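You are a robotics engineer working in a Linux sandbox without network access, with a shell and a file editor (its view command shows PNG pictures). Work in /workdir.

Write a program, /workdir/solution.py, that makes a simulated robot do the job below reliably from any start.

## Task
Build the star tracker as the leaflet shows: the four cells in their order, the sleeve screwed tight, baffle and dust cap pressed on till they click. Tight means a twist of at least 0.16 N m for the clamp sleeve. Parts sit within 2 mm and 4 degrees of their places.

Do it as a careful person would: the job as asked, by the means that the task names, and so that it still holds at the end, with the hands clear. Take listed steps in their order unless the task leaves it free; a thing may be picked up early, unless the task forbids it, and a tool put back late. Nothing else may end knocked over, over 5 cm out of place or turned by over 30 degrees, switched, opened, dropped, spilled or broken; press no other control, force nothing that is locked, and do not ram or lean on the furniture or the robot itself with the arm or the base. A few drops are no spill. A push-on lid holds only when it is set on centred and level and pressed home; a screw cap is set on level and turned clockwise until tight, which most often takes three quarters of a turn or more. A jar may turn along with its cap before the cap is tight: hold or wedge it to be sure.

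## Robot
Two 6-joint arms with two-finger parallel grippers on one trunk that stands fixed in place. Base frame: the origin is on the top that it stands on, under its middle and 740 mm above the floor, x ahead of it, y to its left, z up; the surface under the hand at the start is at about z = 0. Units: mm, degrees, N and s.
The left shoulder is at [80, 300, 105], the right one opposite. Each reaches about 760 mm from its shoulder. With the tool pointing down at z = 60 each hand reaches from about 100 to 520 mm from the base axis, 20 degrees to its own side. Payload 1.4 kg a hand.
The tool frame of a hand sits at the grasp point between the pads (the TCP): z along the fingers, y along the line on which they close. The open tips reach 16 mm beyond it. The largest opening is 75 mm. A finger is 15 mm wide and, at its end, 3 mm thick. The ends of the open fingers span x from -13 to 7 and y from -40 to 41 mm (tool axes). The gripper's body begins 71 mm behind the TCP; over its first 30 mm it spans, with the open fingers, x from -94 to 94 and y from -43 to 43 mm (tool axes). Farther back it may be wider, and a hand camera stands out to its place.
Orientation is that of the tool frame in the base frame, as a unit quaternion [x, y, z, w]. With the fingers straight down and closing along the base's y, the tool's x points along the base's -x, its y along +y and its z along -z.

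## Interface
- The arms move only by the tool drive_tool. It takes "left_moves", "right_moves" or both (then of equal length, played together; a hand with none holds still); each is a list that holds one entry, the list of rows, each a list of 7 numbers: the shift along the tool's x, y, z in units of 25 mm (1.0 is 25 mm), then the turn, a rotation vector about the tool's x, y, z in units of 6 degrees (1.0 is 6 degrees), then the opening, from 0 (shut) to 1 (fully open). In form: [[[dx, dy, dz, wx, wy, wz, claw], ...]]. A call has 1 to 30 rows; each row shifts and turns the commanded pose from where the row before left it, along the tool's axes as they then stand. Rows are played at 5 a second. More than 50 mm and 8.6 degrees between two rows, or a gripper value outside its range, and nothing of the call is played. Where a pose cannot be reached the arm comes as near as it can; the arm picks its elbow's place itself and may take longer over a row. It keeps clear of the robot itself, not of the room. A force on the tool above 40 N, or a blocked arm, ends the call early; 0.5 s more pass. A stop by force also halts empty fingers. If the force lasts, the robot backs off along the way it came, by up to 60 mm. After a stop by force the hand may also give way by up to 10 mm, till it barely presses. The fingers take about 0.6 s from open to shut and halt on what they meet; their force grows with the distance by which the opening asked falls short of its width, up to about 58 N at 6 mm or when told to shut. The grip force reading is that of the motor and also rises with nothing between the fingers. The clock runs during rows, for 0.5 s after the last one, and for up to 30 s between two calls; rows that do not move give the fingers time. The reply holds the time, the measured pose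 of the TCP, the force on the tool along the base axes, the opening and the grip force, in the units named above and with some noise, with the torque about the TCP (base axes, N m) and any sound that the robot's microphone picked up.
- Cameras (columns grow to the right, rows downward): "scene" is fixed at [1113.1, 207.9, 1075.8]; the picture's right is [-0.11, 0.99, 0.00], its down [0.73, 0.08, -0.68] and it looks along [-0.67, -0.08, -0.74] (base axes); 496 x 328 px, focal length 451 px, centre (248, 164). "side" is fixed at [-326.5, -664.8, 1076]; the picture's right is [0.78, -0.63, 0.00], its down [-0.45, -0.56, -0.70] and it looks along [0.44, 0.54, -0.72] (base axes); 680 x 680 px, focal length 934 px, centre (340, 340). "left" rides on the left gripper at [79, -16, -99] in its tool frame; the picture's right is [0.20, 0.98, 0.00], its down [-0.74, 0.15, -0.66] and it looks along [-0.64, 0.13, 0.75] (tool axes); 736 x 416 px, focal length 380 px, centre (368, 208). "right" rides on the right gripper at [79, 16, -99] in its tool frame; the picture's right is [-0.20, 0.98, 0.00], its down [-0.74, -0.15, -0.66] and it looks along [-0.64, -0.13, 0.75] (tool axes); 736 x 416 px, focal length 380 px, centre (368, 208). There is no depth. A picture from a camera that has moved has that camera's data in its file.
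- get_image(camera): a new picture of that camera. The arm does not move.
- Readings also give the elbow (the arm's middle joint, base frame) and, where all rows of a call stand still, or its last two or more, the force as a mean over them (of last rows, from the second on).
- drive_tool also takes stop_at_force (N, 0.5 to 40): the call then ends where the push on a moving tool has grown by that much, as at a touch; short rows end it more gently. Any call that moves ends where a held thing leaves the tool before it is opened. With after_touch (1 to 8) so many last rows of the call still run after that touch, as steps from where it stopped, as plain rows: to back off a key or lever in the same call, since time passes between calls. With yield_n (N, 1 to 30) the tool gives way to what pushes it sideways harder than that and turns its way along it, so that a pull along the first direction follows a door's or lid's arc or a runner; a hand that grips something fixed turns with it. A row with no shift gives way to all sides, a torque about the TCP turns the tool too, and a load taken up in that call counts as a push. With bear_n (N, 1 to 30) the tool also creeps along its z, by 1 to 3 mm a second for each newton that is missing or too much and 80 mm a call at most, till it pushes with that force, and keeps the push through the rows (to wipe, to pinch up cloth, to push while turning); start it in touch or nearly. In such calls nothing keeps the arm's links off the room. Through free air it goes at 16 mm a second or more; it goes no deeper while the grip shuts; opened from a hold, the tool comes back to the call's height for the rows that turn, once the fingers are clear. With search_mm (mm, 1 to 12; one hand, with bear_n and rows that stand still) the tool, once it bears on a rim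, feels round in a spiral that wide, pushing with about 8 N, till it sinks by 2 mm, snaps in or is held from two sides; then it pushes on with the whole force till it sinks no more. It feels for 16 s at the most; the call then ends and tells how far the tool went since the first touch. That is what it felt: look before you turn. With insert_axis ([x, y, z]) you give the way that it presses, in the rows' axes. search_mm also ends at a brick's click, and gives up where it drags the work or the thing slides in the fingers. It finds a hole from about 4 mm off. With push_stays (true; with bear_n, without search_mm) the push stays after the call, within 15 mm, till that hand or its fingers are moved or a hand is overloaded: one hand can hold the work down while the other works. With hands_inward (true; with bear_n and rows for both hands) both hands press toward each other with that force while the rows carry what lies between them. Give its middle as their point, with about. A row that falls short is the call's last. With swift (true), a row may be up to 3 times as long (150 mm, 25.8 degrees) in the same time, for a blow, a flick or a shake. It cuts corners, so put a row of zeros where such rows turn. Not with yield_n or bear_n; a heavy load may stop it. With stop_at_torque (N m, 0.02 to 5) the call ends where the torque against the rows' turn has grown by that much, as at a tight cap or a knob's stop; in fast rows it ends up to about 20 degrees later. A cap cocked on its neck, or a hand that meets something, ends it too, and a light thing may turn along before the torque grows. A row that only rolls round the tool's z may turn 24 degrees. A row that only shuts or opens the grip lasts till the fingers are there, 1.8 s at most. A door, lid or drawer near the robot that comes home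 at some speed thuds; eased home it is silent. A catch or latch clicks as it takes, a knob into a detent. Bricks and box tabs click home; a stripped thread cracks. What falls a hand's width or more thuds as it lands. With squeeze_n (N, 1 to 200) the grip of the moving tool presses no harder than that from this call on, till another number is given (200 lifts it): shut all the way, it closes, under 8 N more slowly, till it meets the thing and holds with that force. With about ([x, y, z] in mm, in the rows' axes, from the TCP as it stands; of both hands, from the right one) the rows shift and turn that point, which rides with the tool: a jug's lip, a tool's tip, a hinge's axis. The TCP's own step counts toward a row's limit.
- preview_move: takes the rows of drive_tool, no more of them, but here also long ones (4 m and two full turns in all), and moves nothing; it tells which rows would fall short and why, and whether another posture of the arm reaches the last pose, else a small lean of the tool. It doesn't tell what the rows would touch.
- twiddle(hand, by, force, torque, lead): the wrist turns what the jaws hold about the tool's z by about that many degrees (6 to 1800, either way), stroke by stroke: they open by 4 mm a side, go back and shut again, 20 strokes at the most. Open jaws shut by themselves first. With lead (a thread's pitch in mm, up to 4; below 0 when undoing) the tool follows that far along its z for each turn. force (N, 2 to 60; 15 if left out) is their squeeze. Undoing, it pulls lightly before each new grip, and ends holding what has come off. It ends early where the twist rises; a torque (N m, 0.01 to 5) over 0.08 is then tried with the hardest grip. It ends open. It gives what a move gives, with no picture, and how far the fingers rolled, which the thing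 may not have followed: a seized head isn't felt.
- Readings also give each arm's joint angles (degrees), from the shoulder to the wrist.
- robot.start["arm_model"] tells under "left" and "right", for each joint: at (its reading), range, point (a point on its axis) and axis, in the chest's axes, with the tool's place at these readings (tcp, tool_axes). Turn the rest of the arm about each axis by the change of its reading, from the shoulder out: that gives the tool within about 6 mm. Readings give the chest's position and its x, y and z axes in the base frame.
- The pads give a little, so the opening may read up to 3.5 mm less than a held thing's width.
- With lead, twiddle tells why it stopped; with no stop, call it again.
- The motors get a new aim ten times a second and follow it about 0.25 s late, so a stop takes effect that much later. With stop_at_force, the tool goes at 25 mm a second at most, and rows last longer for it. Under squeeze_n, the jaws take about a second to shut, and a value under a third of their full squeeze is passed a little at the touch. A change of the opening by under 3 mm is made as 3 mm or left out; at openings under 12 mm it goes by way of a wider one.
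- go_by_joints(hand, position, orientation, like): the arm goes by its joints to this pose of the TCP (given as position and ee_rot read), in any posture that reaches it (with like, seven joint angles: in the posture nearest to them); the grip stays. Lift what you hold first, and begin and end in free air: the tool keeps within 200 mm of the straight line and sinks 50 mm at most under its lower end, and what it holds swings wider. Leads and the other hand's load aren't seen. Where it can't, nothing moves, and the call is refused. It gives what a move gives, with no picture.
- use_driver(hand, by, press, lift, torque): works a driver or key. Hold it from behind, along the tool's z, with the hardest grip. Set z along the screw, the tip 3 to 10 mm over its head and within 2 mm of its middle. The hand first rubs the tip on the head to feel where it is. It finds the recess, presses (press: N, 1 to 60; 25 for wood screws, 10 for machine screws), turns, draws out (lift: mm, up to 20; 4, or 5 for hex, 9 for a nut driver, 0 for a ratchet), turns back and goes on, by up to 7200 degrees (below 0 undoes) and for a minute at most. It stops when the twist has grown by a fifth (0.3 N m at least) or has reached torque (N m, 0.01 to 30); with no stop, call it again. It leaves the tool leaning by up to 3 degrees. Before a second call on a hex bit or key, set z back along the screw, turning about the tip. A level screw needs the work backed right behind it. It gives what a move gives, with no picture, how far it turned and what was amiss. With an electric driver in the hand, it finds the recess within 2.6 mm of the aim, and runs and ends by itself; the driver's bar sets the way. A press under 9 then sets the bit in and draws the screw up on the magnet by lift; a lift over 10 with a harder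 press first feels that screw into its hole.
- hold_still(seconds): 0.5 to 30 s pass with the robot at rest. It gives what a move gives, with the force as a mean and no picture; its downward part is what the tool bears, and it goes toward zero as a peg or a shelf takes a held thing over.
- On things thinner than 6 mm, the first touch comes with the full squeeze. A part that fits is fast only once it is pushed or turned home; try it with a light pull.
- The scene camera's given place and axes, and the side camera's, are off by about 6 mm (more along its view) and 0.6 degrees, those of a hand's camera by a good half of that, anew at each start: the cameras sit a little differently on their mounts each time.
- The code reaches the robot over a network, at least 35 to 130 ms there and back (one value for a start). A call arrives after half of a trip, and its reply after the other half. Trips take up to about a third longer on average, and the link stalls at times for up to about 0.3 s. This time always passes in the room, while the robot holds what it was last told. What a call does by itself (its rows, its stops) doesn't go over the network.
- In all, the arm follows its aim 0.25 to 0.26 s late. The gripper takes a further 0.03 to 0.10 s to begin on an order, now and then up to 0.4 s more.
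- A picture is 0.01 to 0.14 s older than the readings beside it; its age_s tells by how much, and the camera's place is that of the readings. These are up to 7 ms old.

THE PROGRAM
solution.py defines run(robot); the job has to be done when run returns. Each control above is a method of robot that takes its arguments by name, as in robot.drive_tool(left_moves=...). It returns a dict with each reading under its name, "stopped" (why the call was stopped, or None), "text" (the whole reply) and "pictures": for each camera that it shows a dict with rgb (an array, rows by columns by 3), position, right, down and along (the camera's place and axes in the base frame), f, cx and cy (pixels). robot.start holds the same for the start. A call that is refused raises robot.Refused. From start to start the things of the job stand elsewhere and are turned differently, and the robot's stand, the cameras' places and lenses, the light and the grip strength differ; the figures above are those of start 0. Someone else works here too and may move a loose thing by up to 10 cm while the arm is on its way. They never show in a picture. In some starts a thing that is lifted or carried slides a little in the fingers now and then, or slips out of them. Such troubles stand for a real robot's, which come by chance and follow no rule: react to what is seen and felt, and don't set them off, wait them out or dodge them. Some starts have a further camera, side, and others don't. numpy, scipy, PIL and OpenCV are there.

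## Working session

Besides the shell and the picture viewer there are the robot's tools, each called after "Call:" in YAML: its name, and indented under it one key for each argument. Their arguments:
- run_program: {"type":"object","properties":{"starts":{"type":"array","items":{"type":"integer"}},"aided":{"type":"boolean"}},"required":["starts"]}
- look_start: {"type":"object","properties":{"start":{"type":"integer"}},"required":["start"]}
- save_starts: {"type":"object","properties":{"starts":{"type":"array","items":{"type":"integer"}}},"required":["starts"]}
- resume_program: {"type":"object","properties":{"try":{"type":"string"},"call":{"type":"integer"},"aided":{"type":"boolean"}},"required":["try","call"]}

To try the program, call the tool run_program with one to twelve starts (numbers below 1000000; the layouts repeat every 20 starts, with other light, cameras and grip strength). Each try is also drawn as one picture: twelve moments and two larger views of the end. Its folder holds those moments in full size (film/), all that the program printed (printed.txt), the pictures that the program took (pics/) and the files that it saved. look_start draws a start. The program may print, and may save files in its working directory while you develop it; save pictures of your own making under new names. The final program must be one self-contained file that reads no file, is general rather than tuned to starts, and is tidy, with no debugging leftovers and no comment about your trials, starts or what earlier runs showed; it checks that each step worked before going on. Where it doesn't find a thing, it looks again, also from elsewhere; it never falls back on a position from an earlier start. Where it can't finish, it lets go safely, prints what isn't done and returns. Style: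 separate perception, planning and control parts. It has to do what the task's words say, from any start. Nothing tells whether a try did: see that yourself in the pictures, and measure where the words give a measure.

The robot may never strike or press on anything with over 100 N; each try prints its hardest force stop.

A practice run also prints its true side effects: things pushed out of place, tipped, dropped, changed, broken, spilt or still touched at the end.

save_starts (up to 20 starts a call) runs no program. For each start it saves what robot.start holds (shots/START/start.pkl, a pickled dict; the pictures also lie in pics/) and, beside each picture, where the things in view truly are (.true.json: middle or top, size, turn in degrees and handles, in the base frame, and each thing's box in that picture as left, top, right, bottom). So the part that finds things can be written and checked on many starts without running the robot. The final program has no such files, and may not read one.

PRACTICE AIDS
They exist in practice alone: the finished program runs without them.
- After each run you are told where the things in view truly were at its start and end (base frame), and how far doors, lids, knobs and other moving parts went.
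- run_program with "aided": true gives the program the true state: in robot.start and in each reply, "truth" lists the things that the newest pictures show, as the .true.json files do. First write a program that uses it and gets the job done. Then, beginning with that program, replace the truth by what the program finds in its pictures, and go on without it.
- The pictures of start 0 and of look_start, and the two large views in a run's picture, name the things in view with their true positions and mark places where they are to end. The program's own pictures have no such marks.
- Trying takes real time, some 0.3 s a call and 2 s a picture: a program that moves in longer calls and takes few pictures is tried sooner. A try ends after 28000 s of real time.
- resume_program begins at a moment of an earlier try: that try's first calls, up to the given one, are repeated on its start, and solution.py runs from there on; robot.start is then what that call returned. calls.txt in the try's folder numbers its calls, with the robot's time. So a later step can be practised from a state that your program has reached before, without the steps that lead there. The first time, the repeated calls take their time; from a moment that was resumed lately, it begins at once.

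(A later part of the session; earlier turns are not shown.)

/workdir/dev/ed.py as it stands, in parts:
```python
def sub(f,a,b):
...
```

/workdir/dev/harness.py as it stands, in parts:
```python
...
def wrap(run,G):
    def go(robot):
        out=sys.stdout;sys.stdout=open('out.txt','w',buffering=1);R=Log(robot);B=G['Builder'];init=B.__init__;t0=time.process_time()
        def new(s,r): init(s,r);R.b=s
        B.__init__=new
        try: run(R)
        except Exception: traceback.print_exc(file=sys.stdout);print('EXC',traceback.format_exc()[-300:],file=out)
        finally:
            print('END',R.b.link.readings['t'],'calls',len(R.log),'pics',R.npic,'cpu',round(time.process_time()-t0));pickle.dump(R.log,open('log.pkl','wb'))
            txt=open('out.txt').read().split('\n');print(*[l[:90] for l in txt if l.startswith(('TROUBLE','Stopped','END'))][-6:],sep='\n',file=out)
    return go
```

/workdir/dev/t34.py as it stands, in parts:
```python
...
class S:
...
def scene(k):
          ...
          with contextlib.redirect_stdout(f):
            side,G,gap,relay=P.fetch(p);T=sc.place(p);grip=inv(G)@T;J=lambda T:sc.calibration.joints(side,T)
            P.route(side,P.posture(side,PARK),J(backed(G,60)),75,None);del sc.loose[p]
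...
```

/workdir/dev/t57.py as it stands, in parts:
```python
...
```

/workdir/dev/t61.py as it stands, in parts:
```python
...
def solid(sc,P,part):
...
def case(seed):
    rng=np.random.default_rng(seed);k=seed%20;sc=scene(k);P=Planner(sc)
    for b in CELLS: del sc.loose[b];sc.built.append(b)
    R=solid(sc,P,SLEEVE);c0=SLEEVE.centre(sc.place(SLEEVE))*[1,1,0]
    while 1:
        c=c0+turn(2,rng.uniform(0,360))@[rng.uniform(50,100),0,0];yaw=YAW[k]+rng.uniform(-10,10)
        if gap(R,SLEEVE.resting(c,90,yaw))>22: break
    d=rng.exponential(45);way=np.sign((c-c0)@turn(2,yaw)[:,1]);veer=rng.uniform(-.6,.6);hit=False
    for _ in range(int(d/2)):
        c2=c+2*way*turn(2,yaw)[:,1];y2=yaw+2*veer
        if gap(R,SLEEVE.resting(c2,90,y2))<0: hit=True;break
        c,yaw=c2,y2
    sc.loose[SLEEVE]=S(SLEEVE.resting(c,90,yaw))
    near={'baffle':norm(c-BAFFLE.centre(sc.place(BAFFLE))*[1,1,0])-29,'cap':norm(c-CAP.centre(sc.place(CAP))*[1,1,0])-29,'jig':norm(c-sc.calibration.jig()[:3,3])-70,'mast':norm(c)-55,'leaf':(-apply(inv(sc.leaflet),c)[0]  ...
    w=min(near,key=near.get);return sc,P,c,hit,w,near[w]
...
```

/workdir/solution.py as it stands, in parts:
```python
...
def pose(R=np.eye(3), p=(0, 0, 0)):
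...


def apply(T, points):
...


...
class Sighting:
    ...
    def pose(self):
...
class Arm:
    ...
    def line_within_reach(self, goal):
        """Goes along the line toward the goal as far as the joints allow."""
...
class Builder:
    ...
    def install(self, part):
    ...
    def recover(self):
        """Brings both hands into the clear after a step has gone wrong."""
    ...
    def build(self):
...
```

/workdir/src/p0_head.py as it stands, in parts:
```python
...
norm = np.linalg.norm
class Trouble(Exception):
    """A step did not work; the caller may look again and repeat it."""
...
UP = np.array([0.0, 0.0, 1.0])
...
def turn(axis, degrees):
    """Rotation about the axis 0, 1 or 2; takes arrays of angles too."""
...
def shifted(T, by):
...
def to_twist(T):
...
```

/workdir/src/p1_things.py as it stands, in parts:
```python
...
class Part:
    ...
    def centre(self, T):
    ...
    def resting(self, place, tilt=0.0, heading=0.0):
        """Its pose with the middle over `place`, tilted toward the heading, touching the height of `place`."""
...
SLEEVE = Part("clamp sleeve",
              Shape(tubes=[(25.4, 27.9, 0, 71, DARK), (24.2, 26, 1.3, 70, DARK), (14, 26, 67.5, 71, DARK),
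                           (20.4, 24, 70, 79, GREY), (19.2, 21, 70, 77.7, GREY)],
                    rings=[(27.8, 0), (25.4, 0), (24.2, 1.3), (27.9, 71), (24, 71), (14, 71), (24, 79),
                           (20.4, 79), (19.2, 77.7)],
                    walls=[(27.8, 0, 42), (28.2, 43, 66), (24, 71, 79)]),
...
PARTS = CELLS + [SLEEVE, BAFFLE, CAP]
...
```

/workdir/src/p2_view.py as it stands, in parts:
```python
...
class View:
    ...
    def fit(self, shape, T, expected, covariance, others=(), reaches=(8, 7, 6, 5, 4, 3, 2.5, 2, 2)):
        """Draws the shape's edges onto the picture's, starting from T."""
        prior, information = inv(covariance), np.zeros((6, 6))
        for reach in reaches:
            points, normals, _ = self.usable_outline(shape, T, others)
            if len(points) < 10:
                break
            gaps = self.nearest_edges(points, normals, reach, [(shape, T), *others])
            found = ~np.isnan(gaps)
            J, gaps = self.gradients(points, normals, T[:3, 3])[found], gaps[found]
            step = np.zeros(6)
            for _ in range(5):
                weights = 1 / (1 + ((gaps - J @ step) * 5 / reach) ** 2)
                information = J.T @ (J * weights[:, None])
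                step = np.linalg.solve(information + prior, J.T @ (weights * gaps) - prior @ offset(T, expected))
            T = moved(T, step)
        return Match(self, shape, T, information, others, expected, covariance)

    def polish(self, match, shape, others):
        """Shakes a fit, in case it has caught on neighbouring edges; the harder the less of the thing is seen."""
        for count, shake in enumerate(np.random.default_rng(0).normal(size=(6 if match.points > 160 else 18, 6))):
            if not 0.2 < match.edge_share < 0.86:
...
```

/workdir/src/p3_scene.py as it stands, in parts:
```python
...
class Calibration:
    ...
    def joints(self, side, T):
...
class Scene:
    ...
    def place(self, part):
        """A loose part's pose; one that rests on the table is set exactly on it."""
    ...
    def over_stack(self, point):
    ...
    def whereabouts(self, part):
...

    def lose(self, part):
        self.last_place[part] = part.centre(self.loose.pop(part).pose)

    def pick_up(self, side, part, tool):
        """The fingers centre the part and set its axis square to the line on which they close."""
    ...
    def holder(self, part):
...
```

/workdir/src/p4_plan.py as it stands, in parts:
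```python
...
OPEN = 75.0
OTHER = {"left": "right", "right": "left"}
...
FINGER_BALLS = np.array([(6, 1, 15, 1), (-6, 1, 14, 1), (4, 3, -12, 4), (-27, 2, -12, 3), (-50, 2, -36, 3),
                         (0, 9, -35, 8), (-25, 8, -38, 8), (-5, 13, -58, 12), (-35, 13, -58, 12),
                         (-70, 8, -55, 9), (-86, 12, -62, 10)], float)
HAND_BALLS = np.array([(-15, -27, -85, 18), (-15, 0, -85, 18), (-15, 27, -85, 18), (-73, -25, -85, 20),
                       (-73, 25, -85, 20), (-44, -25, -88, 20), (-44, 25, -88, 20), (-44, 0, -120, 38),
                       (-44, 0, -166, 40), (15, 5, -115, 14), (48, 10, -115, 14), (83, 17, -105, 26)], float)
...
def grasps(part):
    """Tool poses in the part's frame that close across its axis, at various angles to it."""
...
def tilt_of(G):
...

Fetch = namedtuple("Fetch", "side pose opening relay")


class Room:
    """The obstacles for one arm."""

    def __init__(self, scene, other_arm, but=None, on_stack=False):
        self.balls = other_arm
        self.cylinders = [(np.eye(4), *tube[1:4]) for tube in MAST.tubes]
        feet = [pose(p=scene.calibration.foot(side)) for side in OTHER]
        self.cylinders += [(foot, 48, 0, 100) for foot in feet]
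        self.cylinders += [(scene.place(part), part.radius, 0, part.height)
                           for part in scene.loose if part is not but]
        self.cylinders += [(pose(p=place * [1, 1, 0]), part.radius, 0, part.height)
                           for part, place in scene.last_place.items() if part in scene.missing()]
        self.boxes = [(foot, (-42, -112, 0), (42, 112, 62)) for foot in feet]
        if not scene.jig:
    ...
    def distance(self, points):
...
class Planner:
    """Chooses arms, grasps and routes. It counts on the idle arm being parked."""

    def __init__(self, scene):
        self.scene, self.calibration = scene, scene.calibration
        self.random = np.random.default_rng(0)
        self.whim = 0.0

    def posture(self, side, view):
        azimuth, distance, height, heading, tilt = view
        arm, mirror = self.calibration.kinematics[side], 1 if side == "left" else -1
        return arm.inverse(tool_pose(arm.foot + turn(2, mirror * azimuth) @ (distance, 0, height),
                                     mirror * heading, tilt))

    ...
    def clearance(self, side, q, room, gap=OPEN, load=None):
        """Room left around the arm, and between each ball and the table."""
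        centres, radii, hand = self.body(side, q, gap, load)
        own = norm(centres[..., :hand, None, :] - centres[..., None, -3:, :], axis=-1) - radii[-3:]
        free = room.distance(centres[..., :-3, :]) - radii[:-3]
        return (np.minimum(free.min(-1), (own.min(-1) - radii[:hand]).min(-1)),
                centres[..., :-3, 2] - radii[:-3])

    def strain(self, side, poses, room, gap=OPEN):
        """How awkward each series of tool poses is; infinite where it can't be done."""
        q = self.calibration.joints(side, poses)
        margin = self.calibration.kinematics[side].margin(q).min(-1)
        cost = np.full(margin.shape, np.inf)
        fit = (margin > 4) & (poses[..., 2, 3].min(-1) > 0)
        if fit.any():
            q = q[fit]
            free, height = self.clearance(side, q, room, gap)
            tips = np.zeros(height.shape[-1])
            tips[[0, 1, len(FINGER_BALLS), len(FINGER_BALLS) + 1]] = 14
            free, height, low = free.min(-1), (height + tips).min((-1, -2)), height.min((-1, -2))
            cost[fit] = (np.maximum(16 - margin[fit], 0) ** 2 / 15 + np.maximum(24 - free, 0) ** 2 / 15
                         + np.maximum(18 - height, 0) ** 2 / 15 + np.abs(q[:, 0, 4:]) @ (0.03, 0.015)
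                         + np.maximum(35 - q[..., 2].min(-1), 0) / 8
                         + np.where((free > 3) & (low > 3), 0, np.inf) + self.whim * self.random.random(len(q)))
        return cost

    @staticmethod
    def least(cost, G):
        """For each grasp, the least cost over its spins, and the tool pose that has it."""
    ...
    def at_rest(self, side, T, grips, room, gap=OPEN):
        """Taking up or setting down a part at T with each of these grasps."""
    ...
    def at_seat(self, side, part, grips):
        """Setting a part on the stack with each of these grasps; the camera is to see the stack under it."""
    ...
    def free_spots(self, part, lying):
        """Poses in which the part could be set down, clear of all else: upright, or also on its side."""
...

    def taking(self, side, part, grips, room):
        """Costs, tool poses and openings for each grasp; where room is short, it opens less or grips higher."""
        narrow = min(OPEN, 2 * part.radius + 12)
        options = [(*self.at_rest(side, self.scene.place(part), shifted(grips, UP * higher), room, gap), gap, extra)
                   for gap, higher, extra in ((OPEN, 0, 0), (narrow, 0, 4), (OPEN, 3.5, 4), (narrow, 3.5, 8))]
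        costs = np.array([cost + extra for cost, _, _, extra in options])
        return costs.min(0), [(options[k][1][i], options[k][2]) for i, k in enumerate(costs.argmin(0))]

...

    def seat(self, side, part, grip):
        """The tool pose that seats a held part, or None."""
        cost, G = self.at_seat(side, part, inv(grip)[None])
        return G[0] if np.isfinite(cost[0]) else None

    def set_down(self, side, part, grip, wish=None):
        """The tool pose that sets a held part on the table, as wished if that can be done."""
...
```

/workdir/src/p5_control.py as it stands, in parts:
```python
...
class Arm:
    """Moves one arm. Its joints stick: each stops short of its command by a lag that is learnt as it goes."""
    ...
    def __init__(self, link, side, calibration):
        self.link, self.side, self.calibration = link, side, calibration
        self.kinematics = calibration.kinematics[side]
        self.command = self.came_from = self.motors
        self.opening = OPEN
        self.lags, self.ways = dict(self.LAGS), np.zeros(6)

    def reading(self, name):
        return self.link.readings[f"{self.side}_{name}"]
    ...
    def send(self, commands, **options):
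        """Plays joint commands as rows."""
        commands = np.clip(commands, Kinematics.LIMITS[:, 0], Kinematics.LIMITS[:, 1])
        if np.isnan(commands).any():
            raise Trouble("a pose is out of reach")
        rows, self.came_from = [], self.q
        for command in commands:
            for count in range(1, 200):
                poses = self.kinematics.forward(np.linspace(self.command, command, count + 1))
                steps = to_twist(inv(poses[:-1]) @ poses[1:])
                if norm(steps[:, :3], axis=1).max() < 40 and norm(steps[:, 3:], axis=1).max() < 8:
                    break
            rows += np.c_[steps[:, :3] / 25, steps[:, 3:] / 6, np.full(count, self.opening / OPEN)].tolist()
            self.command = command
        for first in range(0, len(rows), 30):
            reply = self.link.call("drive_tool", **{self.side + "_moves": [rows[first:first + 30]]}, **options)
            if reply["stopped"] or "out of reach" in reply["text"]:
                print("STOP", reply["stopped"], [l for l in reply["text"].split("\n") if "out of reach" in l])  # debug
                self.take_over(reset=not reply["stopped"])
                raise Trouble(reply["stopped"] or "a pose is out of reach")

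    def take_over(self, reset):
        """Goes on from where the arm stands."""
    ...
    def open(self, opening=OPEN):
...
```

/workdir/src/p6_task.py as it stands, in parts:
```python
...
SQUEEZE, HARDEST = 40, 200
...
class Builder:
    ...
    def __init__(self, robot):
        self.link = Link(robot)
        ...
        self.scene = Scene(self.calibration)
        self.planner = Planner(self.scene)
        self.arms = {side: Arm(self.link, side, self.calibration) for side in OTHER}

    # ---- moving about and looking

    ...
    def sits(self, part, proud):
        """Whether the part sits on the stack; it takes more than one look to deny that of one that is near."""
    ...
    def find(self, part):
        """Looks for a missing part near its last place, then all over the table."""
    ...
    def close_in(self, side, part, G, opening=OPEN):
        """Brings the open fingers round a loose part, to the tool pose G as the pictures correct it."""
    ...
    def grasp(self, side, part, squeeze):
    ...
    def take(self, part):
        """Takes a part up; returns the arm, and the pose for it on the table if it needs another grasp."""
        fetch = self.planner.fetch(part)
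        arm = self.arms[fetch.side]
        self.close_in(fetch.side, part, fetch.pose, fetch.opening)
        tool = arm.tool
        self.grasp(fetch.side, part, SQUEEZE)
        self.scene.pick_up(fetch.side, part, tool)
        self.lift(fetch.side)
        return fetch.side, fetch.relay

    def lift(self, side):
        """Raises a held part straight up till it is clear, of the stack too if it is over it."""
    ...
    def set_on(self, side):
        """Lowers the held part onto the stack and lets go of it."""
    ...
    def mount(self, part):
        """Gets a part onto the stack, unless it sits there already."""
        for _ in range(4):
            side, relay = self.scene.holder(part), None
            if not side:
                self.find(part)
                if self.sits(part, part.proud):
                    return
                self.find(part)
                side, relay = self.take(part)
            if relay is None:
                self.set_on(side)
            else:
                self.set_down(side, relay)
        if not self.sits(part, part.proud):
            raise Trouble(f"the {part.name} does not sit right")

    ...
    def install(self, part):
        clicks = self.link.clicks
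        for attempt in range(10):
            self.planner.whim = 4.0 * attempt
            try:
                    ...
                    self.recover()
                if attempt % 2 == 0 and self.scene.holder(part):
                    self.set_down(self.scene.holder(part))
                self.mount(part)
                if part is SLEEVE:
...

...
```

```bash
cd /workdir/dev; export OMP_NUM_THREADS=1 OPENBLAS_NUM_THREADS=1
python3 - <<'E'
from ed import sub
f='p4_plan.py'
sub(f,'''Fetch = namedtuple("Fetch", "side pose opening relay")
''','''# Which arm takes which part at what tool pose; `relay` is a pose on the table at which to set it down again.
Fetch = namedtuple("Fetch", "part side pose opening relay")
''')
sub(f,'''    """The obstacles for one arm."""

    def __init__(self, scene, other_arm, but=None, on_stack=False):
        self.balls = other_arm
''','''    """The obstacles for one arm; `leeway` is how far the fingertips may edge in beside one."""

    def __init__(self, scene, other_arm, but=None, on_stack=False):
        self.balls, self.leeway = other_arm, 0
''')
sub(f,'''                         (-70, 8, -55, 9), (-86, 12, -62, 10)], float)
''','''                         (-70, 8, -55, 9), (-86, 12, -62, 10)], float)
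TIPS = [0, 1, len(FINGER_BALLS), len(FINGER_BALLS) + 1]
''')
sub(f,'''        free = room.distance(centres[..., :-3, :]) - radii[:-3]
''','''        free = room.distance(centres[..., :-3, :]) - radii[:-3] + room.leeway / 2
        free[..., TIPS] += room.leeway / 2
''')
sub(f,'''            tips = np.zeros(height.shape[-1])
            tips[[0, 1, len(FINGER_BALLS), len(FINGER_BALLS) + 1]] = 14
            free, height, low = free.min(-1), (height + tips).min((-1, -2)), height.min((-1, -2))
''','''            free, low = free.min(-1), height.min((-1, -2))
            height[..., TIPS] += 14
            height = height.min((-1, -2))
''')
sub(f,'''                         + np.where((free > 3) & (low > 3), 0, np.inf) + self.whim * self.random.random(len(q)))
        return cost
''','''                         + np.where((free > 3) & (low > 3), 0, np.inf) + self.whim * self.random.random(len(q)))
            for blocked in self.blocked[side]:
                cost[fit] += 40 * np.exp(-(norm(q - blocked, axis=-1).min(-1) / 35) ** 2)
        return cost
''')
sub(f,'''    """Chooses arms, grasps and routes. It counts on the idle arm being parked."""
''','''    """Chooses arms, grasps and routes. It counts on the idle arm being parked.

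    It shuns the postures in `blocked`, and its choices are the more varied the greater `whim` is.
    """
''')
sub(f,'''        self.whim = 0.0
''','''        self.whim, self.blocked = 0.0, {side: [] for side in OTHER}
''')
s=open('../src/'+f).read()
a=s.index('    def taking(self');b=s.index('    def seat(self, side')
s=s[:a]+'''    def taking(self, side, part, grips, leeway):
        """Costs, tool poses and openings for each grasp; where room is short, it opens less or grips higher."""
        T, narrow = self.scene.place(part), min(OPEN, 2 * part.radius + 12)
        room = self.room(side, part, self.scene.over_stack(part.centre(T)))
        room.leeway = leeway
        options = [(*self.at_rest(side, T, shifted(grips, UP * higher), room, gap), gap, extra)
                   for gap, higher, extra in ((OPEN, 0, 0), (narrow, 0, 4), (OPEN, 3.5, 4), (narrow, 3.5, 8))]
        costs = np.array([cost + extra for cost, _, _, extra in options])
        return costs.min(0), [(options[k][1][i], options[k][2]) for i, k in enumerate(costs.argmin(0))]

    def way_to_take(self, part, leeway, aside):
        """A Fetch or None; it has a relay if the part is to be put aside, or gets a much better grasp by one."""
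        grips = grasps(part)
        ways = {side: self.taking(side, part, grips, leeway) for side in OTHER}
        take = {side: ways[side][0] for side in OTHER}
        seat = {side: self.at_seat(side, part, grips)[0] for side in OTHER}

        def cheapest(first, second):
            return min(((first[side] + second[side]).min(), side, (first[side] + second[side]).argmin())
                       for side in OTHER)

        best, relay = (np.inf, None, None) if aside else cheapest(take, seat), None
        print("fetch", part.name, best, leeway)  # debug
        if best[0] > min(map(min, take.values())) + min(map(min, seat.values())) + 22:
            rooms = {side: self.room(side, part) for side in OTHER}
            for T in self.free_spots(part, self.scene.place(part)[2, 2] < 0.5):
                there = {side: self.at_rest(side, T, grips, rooms[side])[0] for side in OTHER}
                cost, side, index = cheapest(take, there)
                cost += cheapest(there, seat)[0] + 18
                if cost < best[0]:
                    best, relay = (cost, side, index), T
            print("   relay", best, relay is not None and to_twist(relay))  # debug
        cost, side, index = best
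        if np.isfinite(cost): print("   angle", round(tilt_of(grips[index])), ways[side][1][index][1], self.calibration.joints(side, ways[side][1][index][0]))  # debug
        return Fetch(part, side, *ways[side][1][index], relay) if np.isfinite(cost) else None

    def fetch(self, part):
        """How to take a loose part or, if it is hemmed in, the one that is in the way."""
        trials = [(thing, leeway) for leeway in (0, 12) for thing in [part, *self.scene.neighbours(part)]]
        for thing, leeway in trials:
            if fetch := self.way_to_take(thing, leeway, thing is not part):
                return fetch
        raise Trouble(f"no way to take the {part.name}")

'''+s[b:]
open('../src/'+f,'w').write(s)
sub('p3_scene.py','''    def lose(self, part):
''','''    def neighbours(self, part):
        """The loose parts close to this one, the nearest first."""
        gaps = {other: norm(self.whereabouts(other) - self.whereabouts(part)) for other in self.loose}
        return sorted((other for other in gaps if 0 < gaps[other] < 110), key=gaps.get)

    def lose(self, part):
''')
f='p6_task.py'
sub(f,'''        """Takes a part up; returns the arm, and the pose for it on the table if it needs another grasp."""
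        fetch = self.planner.fetch(part)
        arm = self.arms[fetch.side]
        self.close_in(fetch.side, part, fetch.pose, fetch.opening)
        tool = arm.tool
        self.grasp(fetch.side, part, SQUEEZE)
        self.scene.pick_up(fetch.side, part, tool)
        self.lift(fetch.side)
        return fetch.side, fetch.relay
''','''        """Takes a part up, or else moves it or its neighbour to a better place."""
        part, side, G, opening, relay = self.planner.fetch(part)
        self.close_in(side, part, G, opening)
        tool = self.arms[side].tool
        self.grasp(side, part, SQUEEZE)
        self.scene.pick_up(side, part, tool)
        self.lift(side)
        if relay is not None:
            self.set_down(side, relay)
''')
sub(f,'''        for _ in range(4):
            side, relay = self.scene.holder(part), None
            if not side:
                self.find(part)
                if self.sits(part, part.proud):
                    return
                self.find(part)
                side, relay = self.take(part)
            if relay is None:
                self.set_on(side)
            else:
                self.set_down(side, relay)
''','''        for _ in range(5):
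            if not self.scene.holder(part):
                self.find(part)
                if self.sits(part, part.proud):
                    return
                self.find(part)
                self.take(part)
            if side := self.scene.holder(part):
                self.set_on(side)
''')
sub(f,'''                if attempt % 2 == 0 and self.scene.holder(part):
                    self.set_down(self.scene.holder(part))
''','''                for side, (held, _) in list(self.scene.held.items()):
                    if held is not part or attempt % 2 == 0:
                        self.set_down(side)
''')
sub(f,'''        clicks = self.link.clicks
        for attempt in range(10):
''','''        """Does one step of the leaflet, with further attempts where it goes wrong."""
        clicks = self.link.clicks
        for attempt in range(10):
''')
sub(f,'''        self.planner = Planner(self.scene)
        self.arms = {side: Arm(self.link, side, self.calibration) for side in OTHER}
''','''        self.arms = {side: Arm(self.link, side, self.calibration) for side in OTHER}
        self.planner = Planner(self.scene, {side: arm.blocked for side, arm in self.arms.items()})
''')
f='p4_plan.py'
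sub(f,'''    def __init__(self, scene):
        self.scene, self.calibration = scene, scene.calibration
        self.random = np.random.default_rng(0)
        self.whim, self.blocked = 0.0, {side: [] for side in OTHER}
''','''    def __init__(self, scene, blocked):
        self.scene, self.calibration, self.blocked = scene, scene.calibration, blocked
        self.random = np.random.default_rng(0)
        self.whim = 0.0
''')
f='p5_control.py'
sub(f,'''        self.lags, self.ways = dict(self.LAGS), np.zeros(6)
''','''        self.lags, self.ways = dict(self.LAGS), np.zeros(6)
        self.blocked = []
''')
sub(f,'''                self.take_over(reset=not reply["stopped"])
''','''                if not reply["stopped"]:
                    self.blocked.append(self.motors)
                self.take_over(reset=not reply["stopped"])
''')
E
sed -i 's/Planner(sc)/Planner(sc,{"left":[],"right":[]})/' t34.py t57.py t61.py
sed -i 's/side,G,gap,relay=P.fetch(p)/_,side,G,gap,relay=P.fetch(p)/' t34.py
cat > t62.py <<'E'
from t61 import *
for seed in [34,60,126,152,180,190,210,260,290,350,374,43,53,63,69,75,93,113,153,183,205,209,243,265,275,279,365,381,385][int(sys.argv[1])::2]:
    sc,P,c,hit,w,d=case(seed);f=io.StringIO();t0=time.time()
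    try:
        with contextlib.redirect_stdout(f): r=P.fetch(SLEEVE)
        r=(r.part.name[:7],r.side,r.opening,r.relay is not None,f.getvalue().split('fetch')[-1].split('\n')[0][-2:])
    except Trouble as e: r='NO'
    print(seed,w,r,round(time.time()-t0),end='; ',flush=True)
E
(timeout 550 python3 t62.py 0 > /tmp/a0.txt 2>&1 &  timeout 550 python3 t62.py 1 > /tmp/a1.txt 2>&1; wait); cat /tmp/a[01].txt
```

```text
34 leaf ('clamp s', 'right', 75.0, False, '12') 0; 126 jig NO 0; 180 foot ('clamp s', 'left', 75.0, True, '12') 4; 210 leaf ('clamp s', 'right', 67.8, False, '12') 0; 290 leaf ('clamp s', 'right', 67.8, True, '12') 5; 374 leaf ('clamp s', 'left', 67.8, False, '12') 5; 53 leaf ('clamp s', 'right', 67.8, False, '12') 0; 69 leaf ('clamp s', 'right', 67.8, False, '12') 0; 93 leaf ('clamp s', 'left', 67.8, True, '12') 5; 153 leaf ('clamp s', 'left', 67.8, True, '12') 5; 205 mast NO 0; 243 mast ('clamp s', 'right', 67.8, False, '12') 5; 275 cap ('clamp s', 'left', 67.8, False, '12') 5; 365 mast ('clamp s', 'right', 67.8, True, '12') 5; 385 mast ('clamp s', 'right', 67.8, True, '12') 5; 60 foot NO 0; 152 foot NO 0; 190 leaf ('clamp s', 'right', 67.8, False, '12') 4; 260 foot ('clamp s', 'right', 67.8, False, '12') 0; 350 leaf ('clamp s', 'right', 67.8, True, '12') 4; 43 mast ('clamp s', 'left', 67.8, False, '12') 0; 63 mast ('clamp s', 'right', 67.8, False, '12') 0; 75 cap ('dust ca', 'left', 75.0, True, ' 0') 1; 113 leaf NO 0; 183 mast ('clamp s', 'left', 75.0, True, '12') 4; 209 leaf ('clamp s', 'right', 67.8, False, '12') 0; 265 mast ('clamp s', 'left', 75.0, True, '12') 4; 279 jig ('clamp s', 'right', 67.8, False, '12') 0; 381 baffle ('light b', 'right', 75.0, True, ' 0') 1; 
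```

```bash
cd /workdir/dev; export OMP_NUM_THREADS=1 OPENBLAS_NUM_THREADS=1
cat > t63.py <<'E'
from t61 import *
n=0
for seed in range(int(sys.argv[1]),600,2):
    rng=np.random.default_rng(seed);k=seed//2%20;sc=scene(k);P=Planner(sc,{"left":[],"right":[]});p=rng.choice([p for p in PARTS if p is not SLEEVE])
    for b in PARTS[:PARTS.index(p)]: del sc.loose[b];sc.built.append(b)
    R=solid(sc,P,p);c0=p.centre(sc.place(p))*[1,1,0]
    while 1:
        c=c0+turn(2,rng.uniform(0,360))@[rng.uniform(50,100),0,0]
        if R.distance((c+[0,0,3])[None])[0]>p.radius+12: break
    sc.loose[p]=S(p.resting(c));f=io.StringIO();n+=1
    P.free_spots=lambda *a,f=P.free_spots:f(*a)[:6]
    try:
        with contextlib.redirect_stdout(f): r=P.fetch(p)
        if r.part is not p or f.getvalue().count('fetch')>1: print(k,p.name[:6],c[:2].round(),'hard',r.part.name[:6],end='; ')
    except Trouble: print(k,p.name[:6],c[:2].round(),'NO',end='; ',flush=True)
print(n)
E
(timeout 400 python3 t63.py 0 > /tmp/a0.txt 2>&1 &  timeout 400 python3 t63.py 1 > /tmp/a1.txt 2>&1; wait); cat /tmp/a[01].txt;  (timeout 170 python3 t34.py 0 > /tmp/a0.txt 2>&1 &  timeout 170 python3 t34.py 1 > /tmp/a1.txt 2>&1; wait); cat /tmp/a0.txt /tmp/a1.txt | cut -c1-200
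```

```text
300
300
 0 6s r16@-21 r1@21 l0@14 r1@28 r44@-91R(l1) r1@28(l2) l1@35(l4)
 2 2s r5@14 l2@14 l1@21 l14@35 r13@-49(r1) r2@28(r3) r3@35(r4)
 4 2s r5@14 r13@-21 r0@14 r1@21 l20@63(r1) r1@28(r2) r1@35(r3)
 6 7s r4@14 r0@14 r0@14 r1@21 linf@-49R(r1) r39@-7R(r2) r3@35(r3)
 8 5s l4@14 l0@14 l3@28 r1@21 rinf@84R(l2) r1@28(l3) l3@35(l4)
10 6s r5@14 r1@21 l1@21 r1@21 r24@-70(l2) r1@28(l3) l2@35(l4)
12 1s r4@14 l1@21 l1@21 r1@21 l13@56(r1) r1@28(r3) l3@35(r4)
14 2s r5@14 r0@14 l2@28 r31@14 l13@63(r1) r4@35(r3) l1@35(r4)
16 1s l4@14 l0@14 l2@14 r1@21 l12@-49(l2) r2@28(l3) l1@35(l4)
18 6s r4@14 r1@21 r1@14 r1@21 l25@70(r1) r1@28(r2) r2@35(r4)
 1 1s l5@21 r0@14 r1@28 r1@21 l13@-49(r1) l1@28(r3) l2@35(r4)
 3 7s r4@14 r16@-21n r2@21 r1@21 l45@-98R(r1) r1@28(r2) r1@35(r4)
 5 6s r4@14 l3@35 l1@21 r1@21 linf@105R(r1) r1@28(r3) r1@35(r4)
 7 6s r10@0 r0@14 r1@14 r2@21 r25@70(r1) r1@28(r2) r1@35(r3)
 9 7s l5@21 r0@14 r0@14 r1@21 r70@56nR(r1) r2@28(r3) r4@42(r4)
11 6s r4@14 r1@14 l1@21 r1@21 rinf@98R(l2) l1@28(l3) r2@42(l4)
13 6s r4@14 l1@14 r1@14 r1@21 linf@91R(r2) r1@28(r3) l2@35(r4)
15 2s r10@-7 r1@28 r0@14 l11@35n l16@63(r2) r1@28(r3) r1@35(r4)
17 2s r5@14 l1@21 r1@14 r2@21 l19@-70(r2) r1@28(r3) r2@35(r4)
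19 2s r4@14 r0@14 r1@28 r2@21 r13@-49(r1) l27@49(r2) r2@35(r3)
```

```bash
cd /workdir/dev; cat build.py; cat > sabotage.py <<'E'
"""Practice only: the robot first puts parts into awkward poses, then the normal steps have to cope."""
import numpy as np
def arm_it(G,modes):
    B=G['Builder'];install=B.install;Trouble=G['Trouble'];turn,pose,apply,inv=G['turn'],G['pose'],G['apply'],G['inv']
    def move(b,part,spots):
        P=b.planner;old=P.free_spots;P.free_spots=lambda p,l:spots(old(p,False))
        try:
            b.find(part);f=P.way_to_take(part,0,True)
            if not f: raise Trouble('sabotage has no way')
            P.fetch=lambda p:f;P.free_spots=old;b.take(part)
        finally:
            P.free_spots=old;P.__dict__.pop('fetch',None)
    def new(b,part):
        rng=b.__dict__.setdefault('rng',np.random.default_rng(int(abs(b.link.robot.start['left_position'][1])*10+abs(b.link.robot.start['right_position'][2])*1000)))
        S=b.scene;P=b.planner;mode=rng.choice(modes[part.name if part not in G['CELLS'] else 'cell']);print('SAB',part.name,mode)
        at=lambda ways:(lambda Ts:[part.resting(T[:3,3]*[1,1,0],*w) for T in Ts[:12] for w in ways])
        lying=at([(90,h) for h in range(0,360,45)])
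        try:
            if mode=='drop':
                move_=P.way_to_take(part,0,False)._replace(relay=None);P.fetch=lambda p:move_
                try: b.take(part)
                finally: del P.fetch
                side=move_.side;arm=b.arms[side]
                arm.line_within_reach(arm.tool@pose(turn(1,rng.choice([-1,1])*rng.uniform(15,35))))
                arm.open();raise Trouble('dropped')
            if mode in('lying','flip'):
                if part is not G['SLEEVE']: move(b,part,lying)
                if mode=='flip': move(b,part,at([(180,0)]))
                S.handled.add(part)
                if part in S.loose:S.lose(part)
            if mode=='neighbour':
                N=G['BAFFLE'];b.find(part);T=S.place(part);c=part.centre(T)*[1,1,0];w=np.cross(T[:3,2],[0,0,1])
                move(b,N,lambda Ts:[N.resting(c+s*w*61) for s in(-1,1)])
            if mode=='leaflet':
                move(b,part,lambda Ts:[part.resting(apply(S.leaflet,np.array([-d,y,0])),90,G['bearing'](S.leaflet[:3,0])+h) for y in range(-180,181,40) for h in(-90,90) for d in(42,)])
        except Trouble as e:
            print('SABTROUBLE',e);b.recover()
        print('SABDONE');install(b,part)
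    B.install=new
E
cat > sab.sh <<'E'
cd /workdir; python3 dev/build.py
cat >> solution.py <<F
import sabotage;sabotage.arm_it(globals(),$1)
F
E
sed -i "s/('TROUBLE','Stopped','END')/('Stopped','END')/" harness.py
bash sab.sh "{'cell':['drop','lying','flip','none'],'clamp sleeve':['neighbour','neighbour','drop','flip'],'light baffle':['drop','lying','flip','none'],'dust cap':['drop','none']}"; tail -5 ../solution.py
```

```text
import sys,glob,re
final='final' in sys.argv;out=[]
for f in sorted(glob.glob('/workdir/src/p*.py')):
    ls=[l for l in open(f).read().split('\n') if not l.endswith('# build: drop') and not(final and l.endswith('# debug'))]
    out.append('\n'.join(ls).strip('\n'))
s='\n\n\n'.join(out)+'\n';s=re.sub(r'\n{4,}','\n\n\n',s)
if not final: s+='\n\nimport sys;sys.path.insert(0,"/workdir/dev")\nimport harness\nrun=harness.wrap(run,globals())\n'
open('/workdir/solution.py','w').write(s);compile(s,'s','exec');print(len(s.split('\n')),'lines')
2002 lines

import sys;sys.path.insert(0,"/workdir/dev")
import harness
run=harness.wrap(run,globals())
import sabotage;sabotage.arm_it(globals(),{'cell':['drop','lying','flip','none'],'clamp sleeve':['neighbour','neighbour','drop','flip'],'light baffle':['drop','lying','flip','none'],'dust cap':['drop','none']})
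```

Call:
run_program:
  starts: [90,92,93,94,96,97]
  aided: true

```text
start 90: the program ran to its end; ended at 981 s after 597 calls; force stops 0; side effects: none; picture: runs/031_start90/film.png
truly, at the start (base frame, mm): filter cell middle [168.0, -189.0, 9.0], turned 29.0 degrees; thick lens cell middle [206.0, 196.0, 13.0], turned 3.0 degrees; aperture cell middle [346.0, 160.0, 8.0], turned -64.0 degrees; thin lens cell middle [163.0, -39.0, 10.0], turned -75.0 degrees; clamp sleeve middle [407.0, -79.0, 28.0], turned 86.0 degrees; light baffle middle [370.0, -193.0, 28.0], turned 67.0 degrees; dust cap middle [327.0, 377.0, 12.0], turned 53.0 degrees; leaflet middle [592.0, 28.0, 133.0], turned -79.0 degrees
truly, at the end (base frame, mm): filter cell middle [280.0, 20.0, 66.0], turned -133.0 degrees; thick lens cell middle [279.0, 20.0, 82.0], turned -13.0 degrees; aperture cell middle [279.0, 20.0, 97.0], turned -92.0 degrees; thin lens cell middle [279.0, 20.0, 110.0], turned -53.0 degrees; clamp sleeve middle [280.0, 20.0, 92.0], turned -51.0 degrees; light baffle middle [280.0, 20.0, 153.0], turned 88.0 degrees; dust cap middle [280.0, 20.0, 186.0], turned -23.0 degrees
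END 981.4 calls 598 pics 116 cpu 145

start 92: the program ran to its end; ended at 908 s after 577 calls; force stops 1, the hardest at 48 N; side effects: none; picture: runs/031_start92/film.png
truly, at the start (base frame, mm): filter cell middle [437.0, -162.0, 9.0], turned 13.0 degrees; thick lens cell middle [103.0, -141.0, 13.0], turned -39.0 degrees; aperture cell middle [402.0, 264.0, 8.0], turned 16.0 degrees; thin lens cell middle [417.0, -362.0, 10.0], turned -134.0 degrees; clamp sleeve middle [324.0, 119.0, 28.0], turned -102.0 degrees; light baffle middle [295.0, -277.0, 28.0], turned 169.0 degrees; dust cap middle [352.0, 16.0, 12.0], turned -18.0 degrees; leaflet middle [588.0, -46.0, 133.0], turned -89.0 degrees
truly, at the end (base frame, mm): filter cell middle [280.0, -80.0, 66.0], turned 45.0 degrees; thick lens cell middle [279.0, -80.0, 82.0], turned 40.0 degrees; aperture cell middle [279.0, -80.0, 97.0], turned -42.0 degrees; thin lens cell middle [279.0, -80.0, 110.0], turned -113.0 degrees; clamp sleeve middle [280.0, -80.0, 92.0], turned -63.0 degrees; light baffle middle [280.0, -80.0, 153.0], turned -131.0 degrees; dust cap middle [280.0, -80.0, 186.0], turned 31.0 degrees
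END 908.4 calls 578 pics 104 cpu 107

start 93: the program ran to its end; ended at 258 s after 125 calls; force stops 0; side effects: none; picture: runs/031_start93/film.png
truly, at the start (base frame, mm): filter cell middle [260.0, -329.0, 9.0], turned -55.0 degrees; thick lens cell middle [275.0, 83.0, 13.0], turned 92.0 degrees; aperture cell middle [150.0, 35.0, 8.0], turned 6.0 degrees; thin lens cell middle [347.0, -285.0, 10.0], turned 118.0 degrees; clamp sleeve middle [368.0, 35.0, 28.0], turned 92.0 degrees; light baffle middle [394.0, -151.0, 28.0], turned 101.0 degrees; dust cap middle [343.0, 251.0, 12.0], turned 73.0 degrees; leaflet middle [585.0, -149.0, 133.0], turned -98.0 degrees
truly, at the end (base frame, mm): filter cell middle [280.0, -30.0, 66.0], turned 53.0 degrees; thick lens cell middle [280.0, -30.0, 82.0], turned 102.0 degrees; aperture cell middle [158.0, 59.0, 8.0], turned 6.0 degrees; thin lens cell middle [347.0, -285.0, 10.0], turned 118.0 degrees; clamp sleeve middle [368.0, 35.0, 28.0], turned 92.0 degrees; light baffle middle [394.0, -151.0, 28.0], turned 101.0 degrees; dust cap middle [343.0, 251.0, 12.0], turned 73.0 degrees; leaflet middle [585.0, -149.0, 133.0], turned -98.0 degrees
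Stopped: the aperture cell could not be fitted. Not fitted: aperture cell, thin lens cell,
END 258.4 calls 126 pics 36 cpu 83

start 94: the program ran to its end; ended at 899 s after 533 calls; force stops 0; side effects: none; picture: runs/031_start94/film.png
truly, at the start (base frame, mm): filter cell middle [236.0, -338.0, 9.0], turned 89.0 degrees; thick lens cell middle [154.0, 53.0, 13.0], turned 138.0 degrees; aperture cell middle [70.0, 88.0, 8.0], turned -154.0 degrees; thin lens cell middle [356.0, -105.0, 11.0], turned -102.0 degrees; clamp sleeve middle [366.0, 91.0, 28.0], turned 52.0 degrees; light baffle middle [189.0, -160.0, 28.0], turned -51.0 degrees; dust cap middle [408.0, 251.0, 12.0], turned -20.0 degrees; leaflet middle [611.0, -154.0, 133.0], turned -88.0 degrees
truly, at the end (base frame, mm): filter cell middle [280.0, -80.0, 66.0], turned -77.0 degrees; thick lens cell middle [280.0, -79.0, 82.0], turned 106.0 degrees; aperture cell middle [279.0, -79.0, 97.0], turned 145.0 degrees; thin lens cell middle [279.0, -79.0, 110.0], turned -106.0 degrees; clamp sleeve middle [280.0, -80.0, 92.0], turned 95.0 degrees; light baffle middle [280.0, -80.0, 153.0], turned -68.0 degrees; dust cap middle [280.0, -80.0, 186.0], turned -67.0 degrees; sensor housing middle [40.0, 730.0, 35.0], turned -90.0 degrees
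END 898.6 calls 534 pics 100 cpu 124

start 96: the program ran to its end; ended at 979 s after 611 calls; force stops 0; side effects: none; picture: runs/031_start96/film.png
truly, at the start (base frame, mm): filter cell middle [114.0, -119.0, 9.0], turned -122.0 degrees; thick lens cell middle [292.0, 174.0, 13.0], turned 142.0 degrees; aperture cell middle [222.0, 335.0, 8.0], turned 56.0 degrees; thin lens cell middle [287.0, -209.0, 10.0], turned -69.0 degrees; clamp sleeve middle [444.0, -43.0, 28.0], turned -64.0 degrees; light baffle middle [290.0, -373.0, 28.0], turned -23.0 degrees; dust cap middle [425.0, 166.0, 12.0], turned 135.0 degrees; leaflet middle [606.0, -43.0, 133.0], turned -90.0 degrees
truly, at the end (base frame, mm): filter cell middle [280.0, 20.0, 66.0], turned -102.0 degrees; thick lens cell middle [279.0, 20.0, 82.0], turned 177.0 degrees; aperture cell middle [279.0, 20.0, 97.0], turned -161.0 degrees; thin lens cell middle [279.0, 20.0, 110.0], turned -68.0 degrees; clamp sleeve middle [280.0, 20.0, 92.0], turned 66.0 degrees; light baffle middle [280.0, 20.0, 153.0], turned 149.0 degrees; dust cap middle [280.0, 20.0, 186.0], turned 89.0 degrees
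END 978.8 calls 612 pics 118 cpu 99

start 97: the program ran to its end; ended at 1092 s after 674 calls; force stops 0; side effects: none; picture: runs/031_start97/film.png
truly, at the start (base frame, mm): filter cell middle [230.0, -251.0, 9.0], turned -134.0 degrees; thick lens cell middle [171.0, -159.0, 13.0], turned 89.0 degrees; aperture cell middle [165.0, 71.0, 8.0], turned 84.0 degrees; thin lens cell middle [326.0, 40.0, 10.0], turned -163.0 degrees; clamp sleeve middle [289.0, 215.0, 28.0], turned -19.0 degrees; light baffle middle [359.0, -132.0, 28.0], turned -143.0 degrees; dust cap middle [94.0, 158.0, 12.0], turned 162.0 degrees; leaflet middle [550.0, -87.0, 133.0], turned -92.0 degrees
truly, at the end (base frame, mm): filter cell middle [230.0, -30.0, 66.0], turned -34.0 degrees; thick lens cell middle [229.0, -30.0, 82.0], turned 106.0 degrees; aperture cell middle [229.0, -30.0, 97.0], turned 125.0 degrees; thin lens cell middle [229.0, -30.0, 110.0], turned -66.0 degrees; clamp sleeve middle [230.0, -30.0, 92.0], turned 63.0 degrees; light baffle middle [230.0, -30.0, 153.0], turned -101.0 degrees; dust cap middle [230.0, -30.0, 186.0], turned 116.0 degrees; sensor housing middle [-10.0, 780.0, 35.0], turned -90.0 degrees
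END 1091.8 calls 675 pics 136 cpu 139
```

```bash
cd /workdir/runs; for s in 90 92 93 94 96 97; do echo "--$s: $(grep '^SAB\|^TROUBLE\|HEARD.*thud' 031_start$s/out.txt | sed 's/; the commanded.*//;s/SABDONE/>/;s/SABTROUBLE/!/;s/TROUBLE/T:/;s/ cell//g;s/SAB /| /' | tr '\n' ' ' | cut -c1-900)"; done; grep -n -A40 'SAB aperture' 031_start93/out.txt | grep -v 'jig\|pic' | cut -c1-170 | head -50
```

```text
--90: | filter lying > | thick lens none > | aperture flip ! sabotage has no way > | thin lens none > T: stopped in row 7 (right hand): the held thing left the tool | clamp sleeve drop ! dropped > T: stopped in row 5 (right hand): the held thing left the tool | light baffle flip ! sabotage has no way > T: the light baffle is not seen in the hand | dust cap drop ! dropped > 
--92: | filter drop ! dropped > | thick lens drop ! a pose is out of reach > | aperture drop ! stopped in row 13 (left hand): the force on the tool passed its limit at 48 N (the readings are from after the stop) > | thin lens flip ! sabotage has no way > | clamp sleeve drop ! dropped > | light baffle none > | dust cap none > 
--93: | filter drop ! the filter is not where it was > | thick lens drop ! dropped > | aperture drop ! dropped > T: the aperture has moved T: no way to take the aperture T: no way to take the aperture T: no way to take the aperture T: no way to take the aperture T: no way to take the aperture T: no way to take the aperture T: no way to take the aperture T: no way to take the aperture T: no way to take the aperture 
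--94: | filter lying > | thick lens none > | aperture drop ! dropped > | thin lens drop ! dropped > | clamp sleeve neighbour > | light baffle none > | dust cap none > 
--96: | filter drop ! dropped > | thick lens lying > | aperture flip ! sabotage has no way > | thin lens flip ! sabotage has no way > | clamp sleeve neighbour > | light baffle drop ! dropped > | dust cap drop ! dropped > 
--97: | filter drop ! dropped > | thick lens none > | aperture lying > | thin lens drop ! dropped > | clamp sleeve neighbour > | light baffle drop ! dropped > | dust cap none > 
138:SAB aperture cell drop
139-fetch aperture cell (np.float64(0.34599218225260847), 'right', np.int64(27)) 0
140-   angle 14 75.0 [ 76.2  15.3 108.5  39.6  -0.    1.4]
141-route right 3.9 2 584 572
146-SABTROUBLE dropped
147-SABDONE
148-== aperture cell 0 208.9
149-best_of left 6.854319148298215 [-71.2  -4.9 110.4  69.3   0.8   5.1]
150-route right 9.0 2 610 584
152-     TRUE aperture cell [158.0, 59.0, 8.0] tilt 0 z [0.0, 16.0]
154-   found aperture cell [ 306.6 -108.     0.3   34.9   -0.4    0. ] [n59 sight1.00 e1.00 c0.97 s3.5]
155-fetch aperture cell (np.float64(19.831657145646744), 'right', np.int64(29)) 0
156-   angle 28 75.0 [ 27.1   1.  128.8  39.1   3.3 105.2]
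158-   loose aperture cell [n195 sight1.00 e0.04 c0.77 s0.7] False
159-   lost aperture cell [n195 sight1.00 e0.04 c0.77 s0.7]
160-   ends aperture cell [n155 sight1.00 e0.63 c1.00 s2.3] [n167 sight1.00 e0.07 c0.94 s0.3] 0.55
161-   found aperture cell [ 513.  -195.9   22.2   79.6   46.3  -94.5] [n155 sight1.00 e0.63 c1.00 s2.3]
162-TROUBLE the aperture cell has moved
163-At the aperture cell: the aperture cell has moved.
164-== aperture cell 1 244.8
165-fetch aperture cell (np.float64(inf), 'left', np.int64(0)) 0
166-fetch aperture cell (np.float64(inf), 'left', np.int64(0)) 12
167-TROUBLE no way to take the aperture cell
168-At the aperture cell: no way to take the aperture cell.
169-== aperture cell 2 244.8
170-fetch aperture cell (np.float64(inf), 'left', np.int64(0)) 0
171-fetch aperture cell (np.float64(inf), 'left', np.int64(0)) 12
172-TROUBLE no way to take the aperture cell
173-At the aperture cell: no way to take the aperture cell.
174-== aperture cell 3 244.8
175-fetch aperture cell (np.float64(inf), 'left', np.int64(0)) 0
176-fetch aperture cell (np.float64(inf), 'left', np.int64(0)) 12
177-TROUBLE no way to take the aperture cell
178-At the aperture cell: no way to take the aperture cell.
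```

```bash
cd /workdir/dev; export OMP_NUM_THREADS=1 OPENBLAS_NUM_THREADS=1; grep -n 'pic' ../runs/031_start93/out.txt | tail -3; sed -i 's/Planner(\(sc\|scene\))/Planner(\1,{"left":[],"right":[]})/' rp.py; cat rp.py | head -60; python3 rp.py 031_start93 "[34,35]" 1 None 2 | cut -c1-200
```

```text
151:  pic 34 call 121 left
157:  pic 35 call 124 right
210:END 258.4 calls 126 pics 36 cpu 83
import sys,glob,pickle,time;sys.path[:0]=['/workdir/dev','/workdir/src']
from common import qof,gam,draw,PAL,KIN,M0,mont
from p6_task import *
np.set_printoptions(suppress=True,linewidth=200,precision=1)
BY={p.name:p for p in PARTS}
def load(run):
    d=glob.glob(f'/workdir/runs/{run}*')[0];log=pickle.load(open(d+'/log.pkl','rb'));out=[];last=None
    for i,(n,k,r) in enumerate(log):
        if 'left_position' in r:last=r
        if n=='get_image':
            s=k['camera'];out.append(dict(pic=r['pictures'][s],side=s,read=last,truth={t['name']:t for t in r.get('truth') or []},state=r['state'],i=i,q=qof(last,s),gap=last[s+'_finger_gap']))
    return out
def restore(p):
    st=p['state'];H={s:Hand(M0[s]) for s in M0}
    for s in H:H[s].mount=st['mount'][s];H[s].white=st.get('white',{}).get(s,np.array([180.,172,166]))
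    cal=Calibration(KIN,H);cal.state=st['x'].copy();cal.covariance=st['P'].copy();sc=Scene(cal);S=lambda T:Sighting(cal,p['side'],p['q'],T)
    sc.loose={BY[n]:S(T) for n,T in st['loose'].items()};sc.held={a:(BY[n],g) for a,(n,g) in st['held'].items()};sc.built=[BY[n] for n in st['built']];sc.handled={BY[n] for n in st['fallen']};[setattr(v,'on_table',p.name in st['rests'] if 'rests' in st else p not in sc.handled) for p,v in sc.loose.items()];sc.taken_as=sc.slid_to=st['taken'];sc.leaflet=st['leaflet']
    sc.jig=None if st['jig'] is None else S(st['jig']);return sc,Glance(cal,p['side'],p['pic'],p['q'],p['gap'])
def things(sc,g):
    th=[(p.shape,s.pose) for p,s in sc.loose.items()]+([(sc.stack(),sc.jig.pose)] if sc.jig else [])+[(p.shape,g.tool@G) for a,(p,G) in sc.held.items() if a==g.side]
    return [t for t in th if g.view.shows(apply(t[1],t[0].middle),t[0].span)]
def show(run,idx,z=1,crop=None,cols=2,redo=True):
    P=load(run);ims=[]
    for i in idx:
        sc,g=restore(P[i]);print('pic',i)
        if redo:sc.take_in(g)
        im=draw(g.view,things(sc,g),z)
        ims.append(im if crop is None else im[crop[2]*z:crop[3]*z,crop[0]*z:crop[1]*z])
    mont(ims,cols,labels=list(idx))
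if __name__=='__main__':
    a=sys.argv;show(a[1],eval(a[2]),int(a[3]) if len(a)>3 else 1,eval(a[4]) if len(a)>4 else None,int(a[5]) if len(a)>5 else 2)
pic 34
   jig [n218 sight0.38 e0.86 c0.94 s1.8]
   ends clamp sleeve [n220 sight0.77 e0.77 c1.00 s0.8] [n282 sight0.87 e0.37 c1.00 s0.4] 0.41
   found aperture cell [ 305.6 -108.3    0.2   35.    -0.7   -0.1] [n60 sight1.00 e1.00 c0.98 s3.5]
pic 35
   loose aperture cell [n195 sight1.00 e0.05 c0.75 s0.4] False
   lost aperture cell [n195 sight1.00 e0.05 c0.75 s0.4]
   ends aperture cell [n156 sight1.00 e0.62 c1.00 s1.5] [n163 sight0.98 e0.07 c0.94 s0.5] 0.55
   found aperture cell [ 514.6 -195.7   22.2   79.2   47.9  -95.9] [n156 sight1.00 e0.62 c1.00 s1.5]
```

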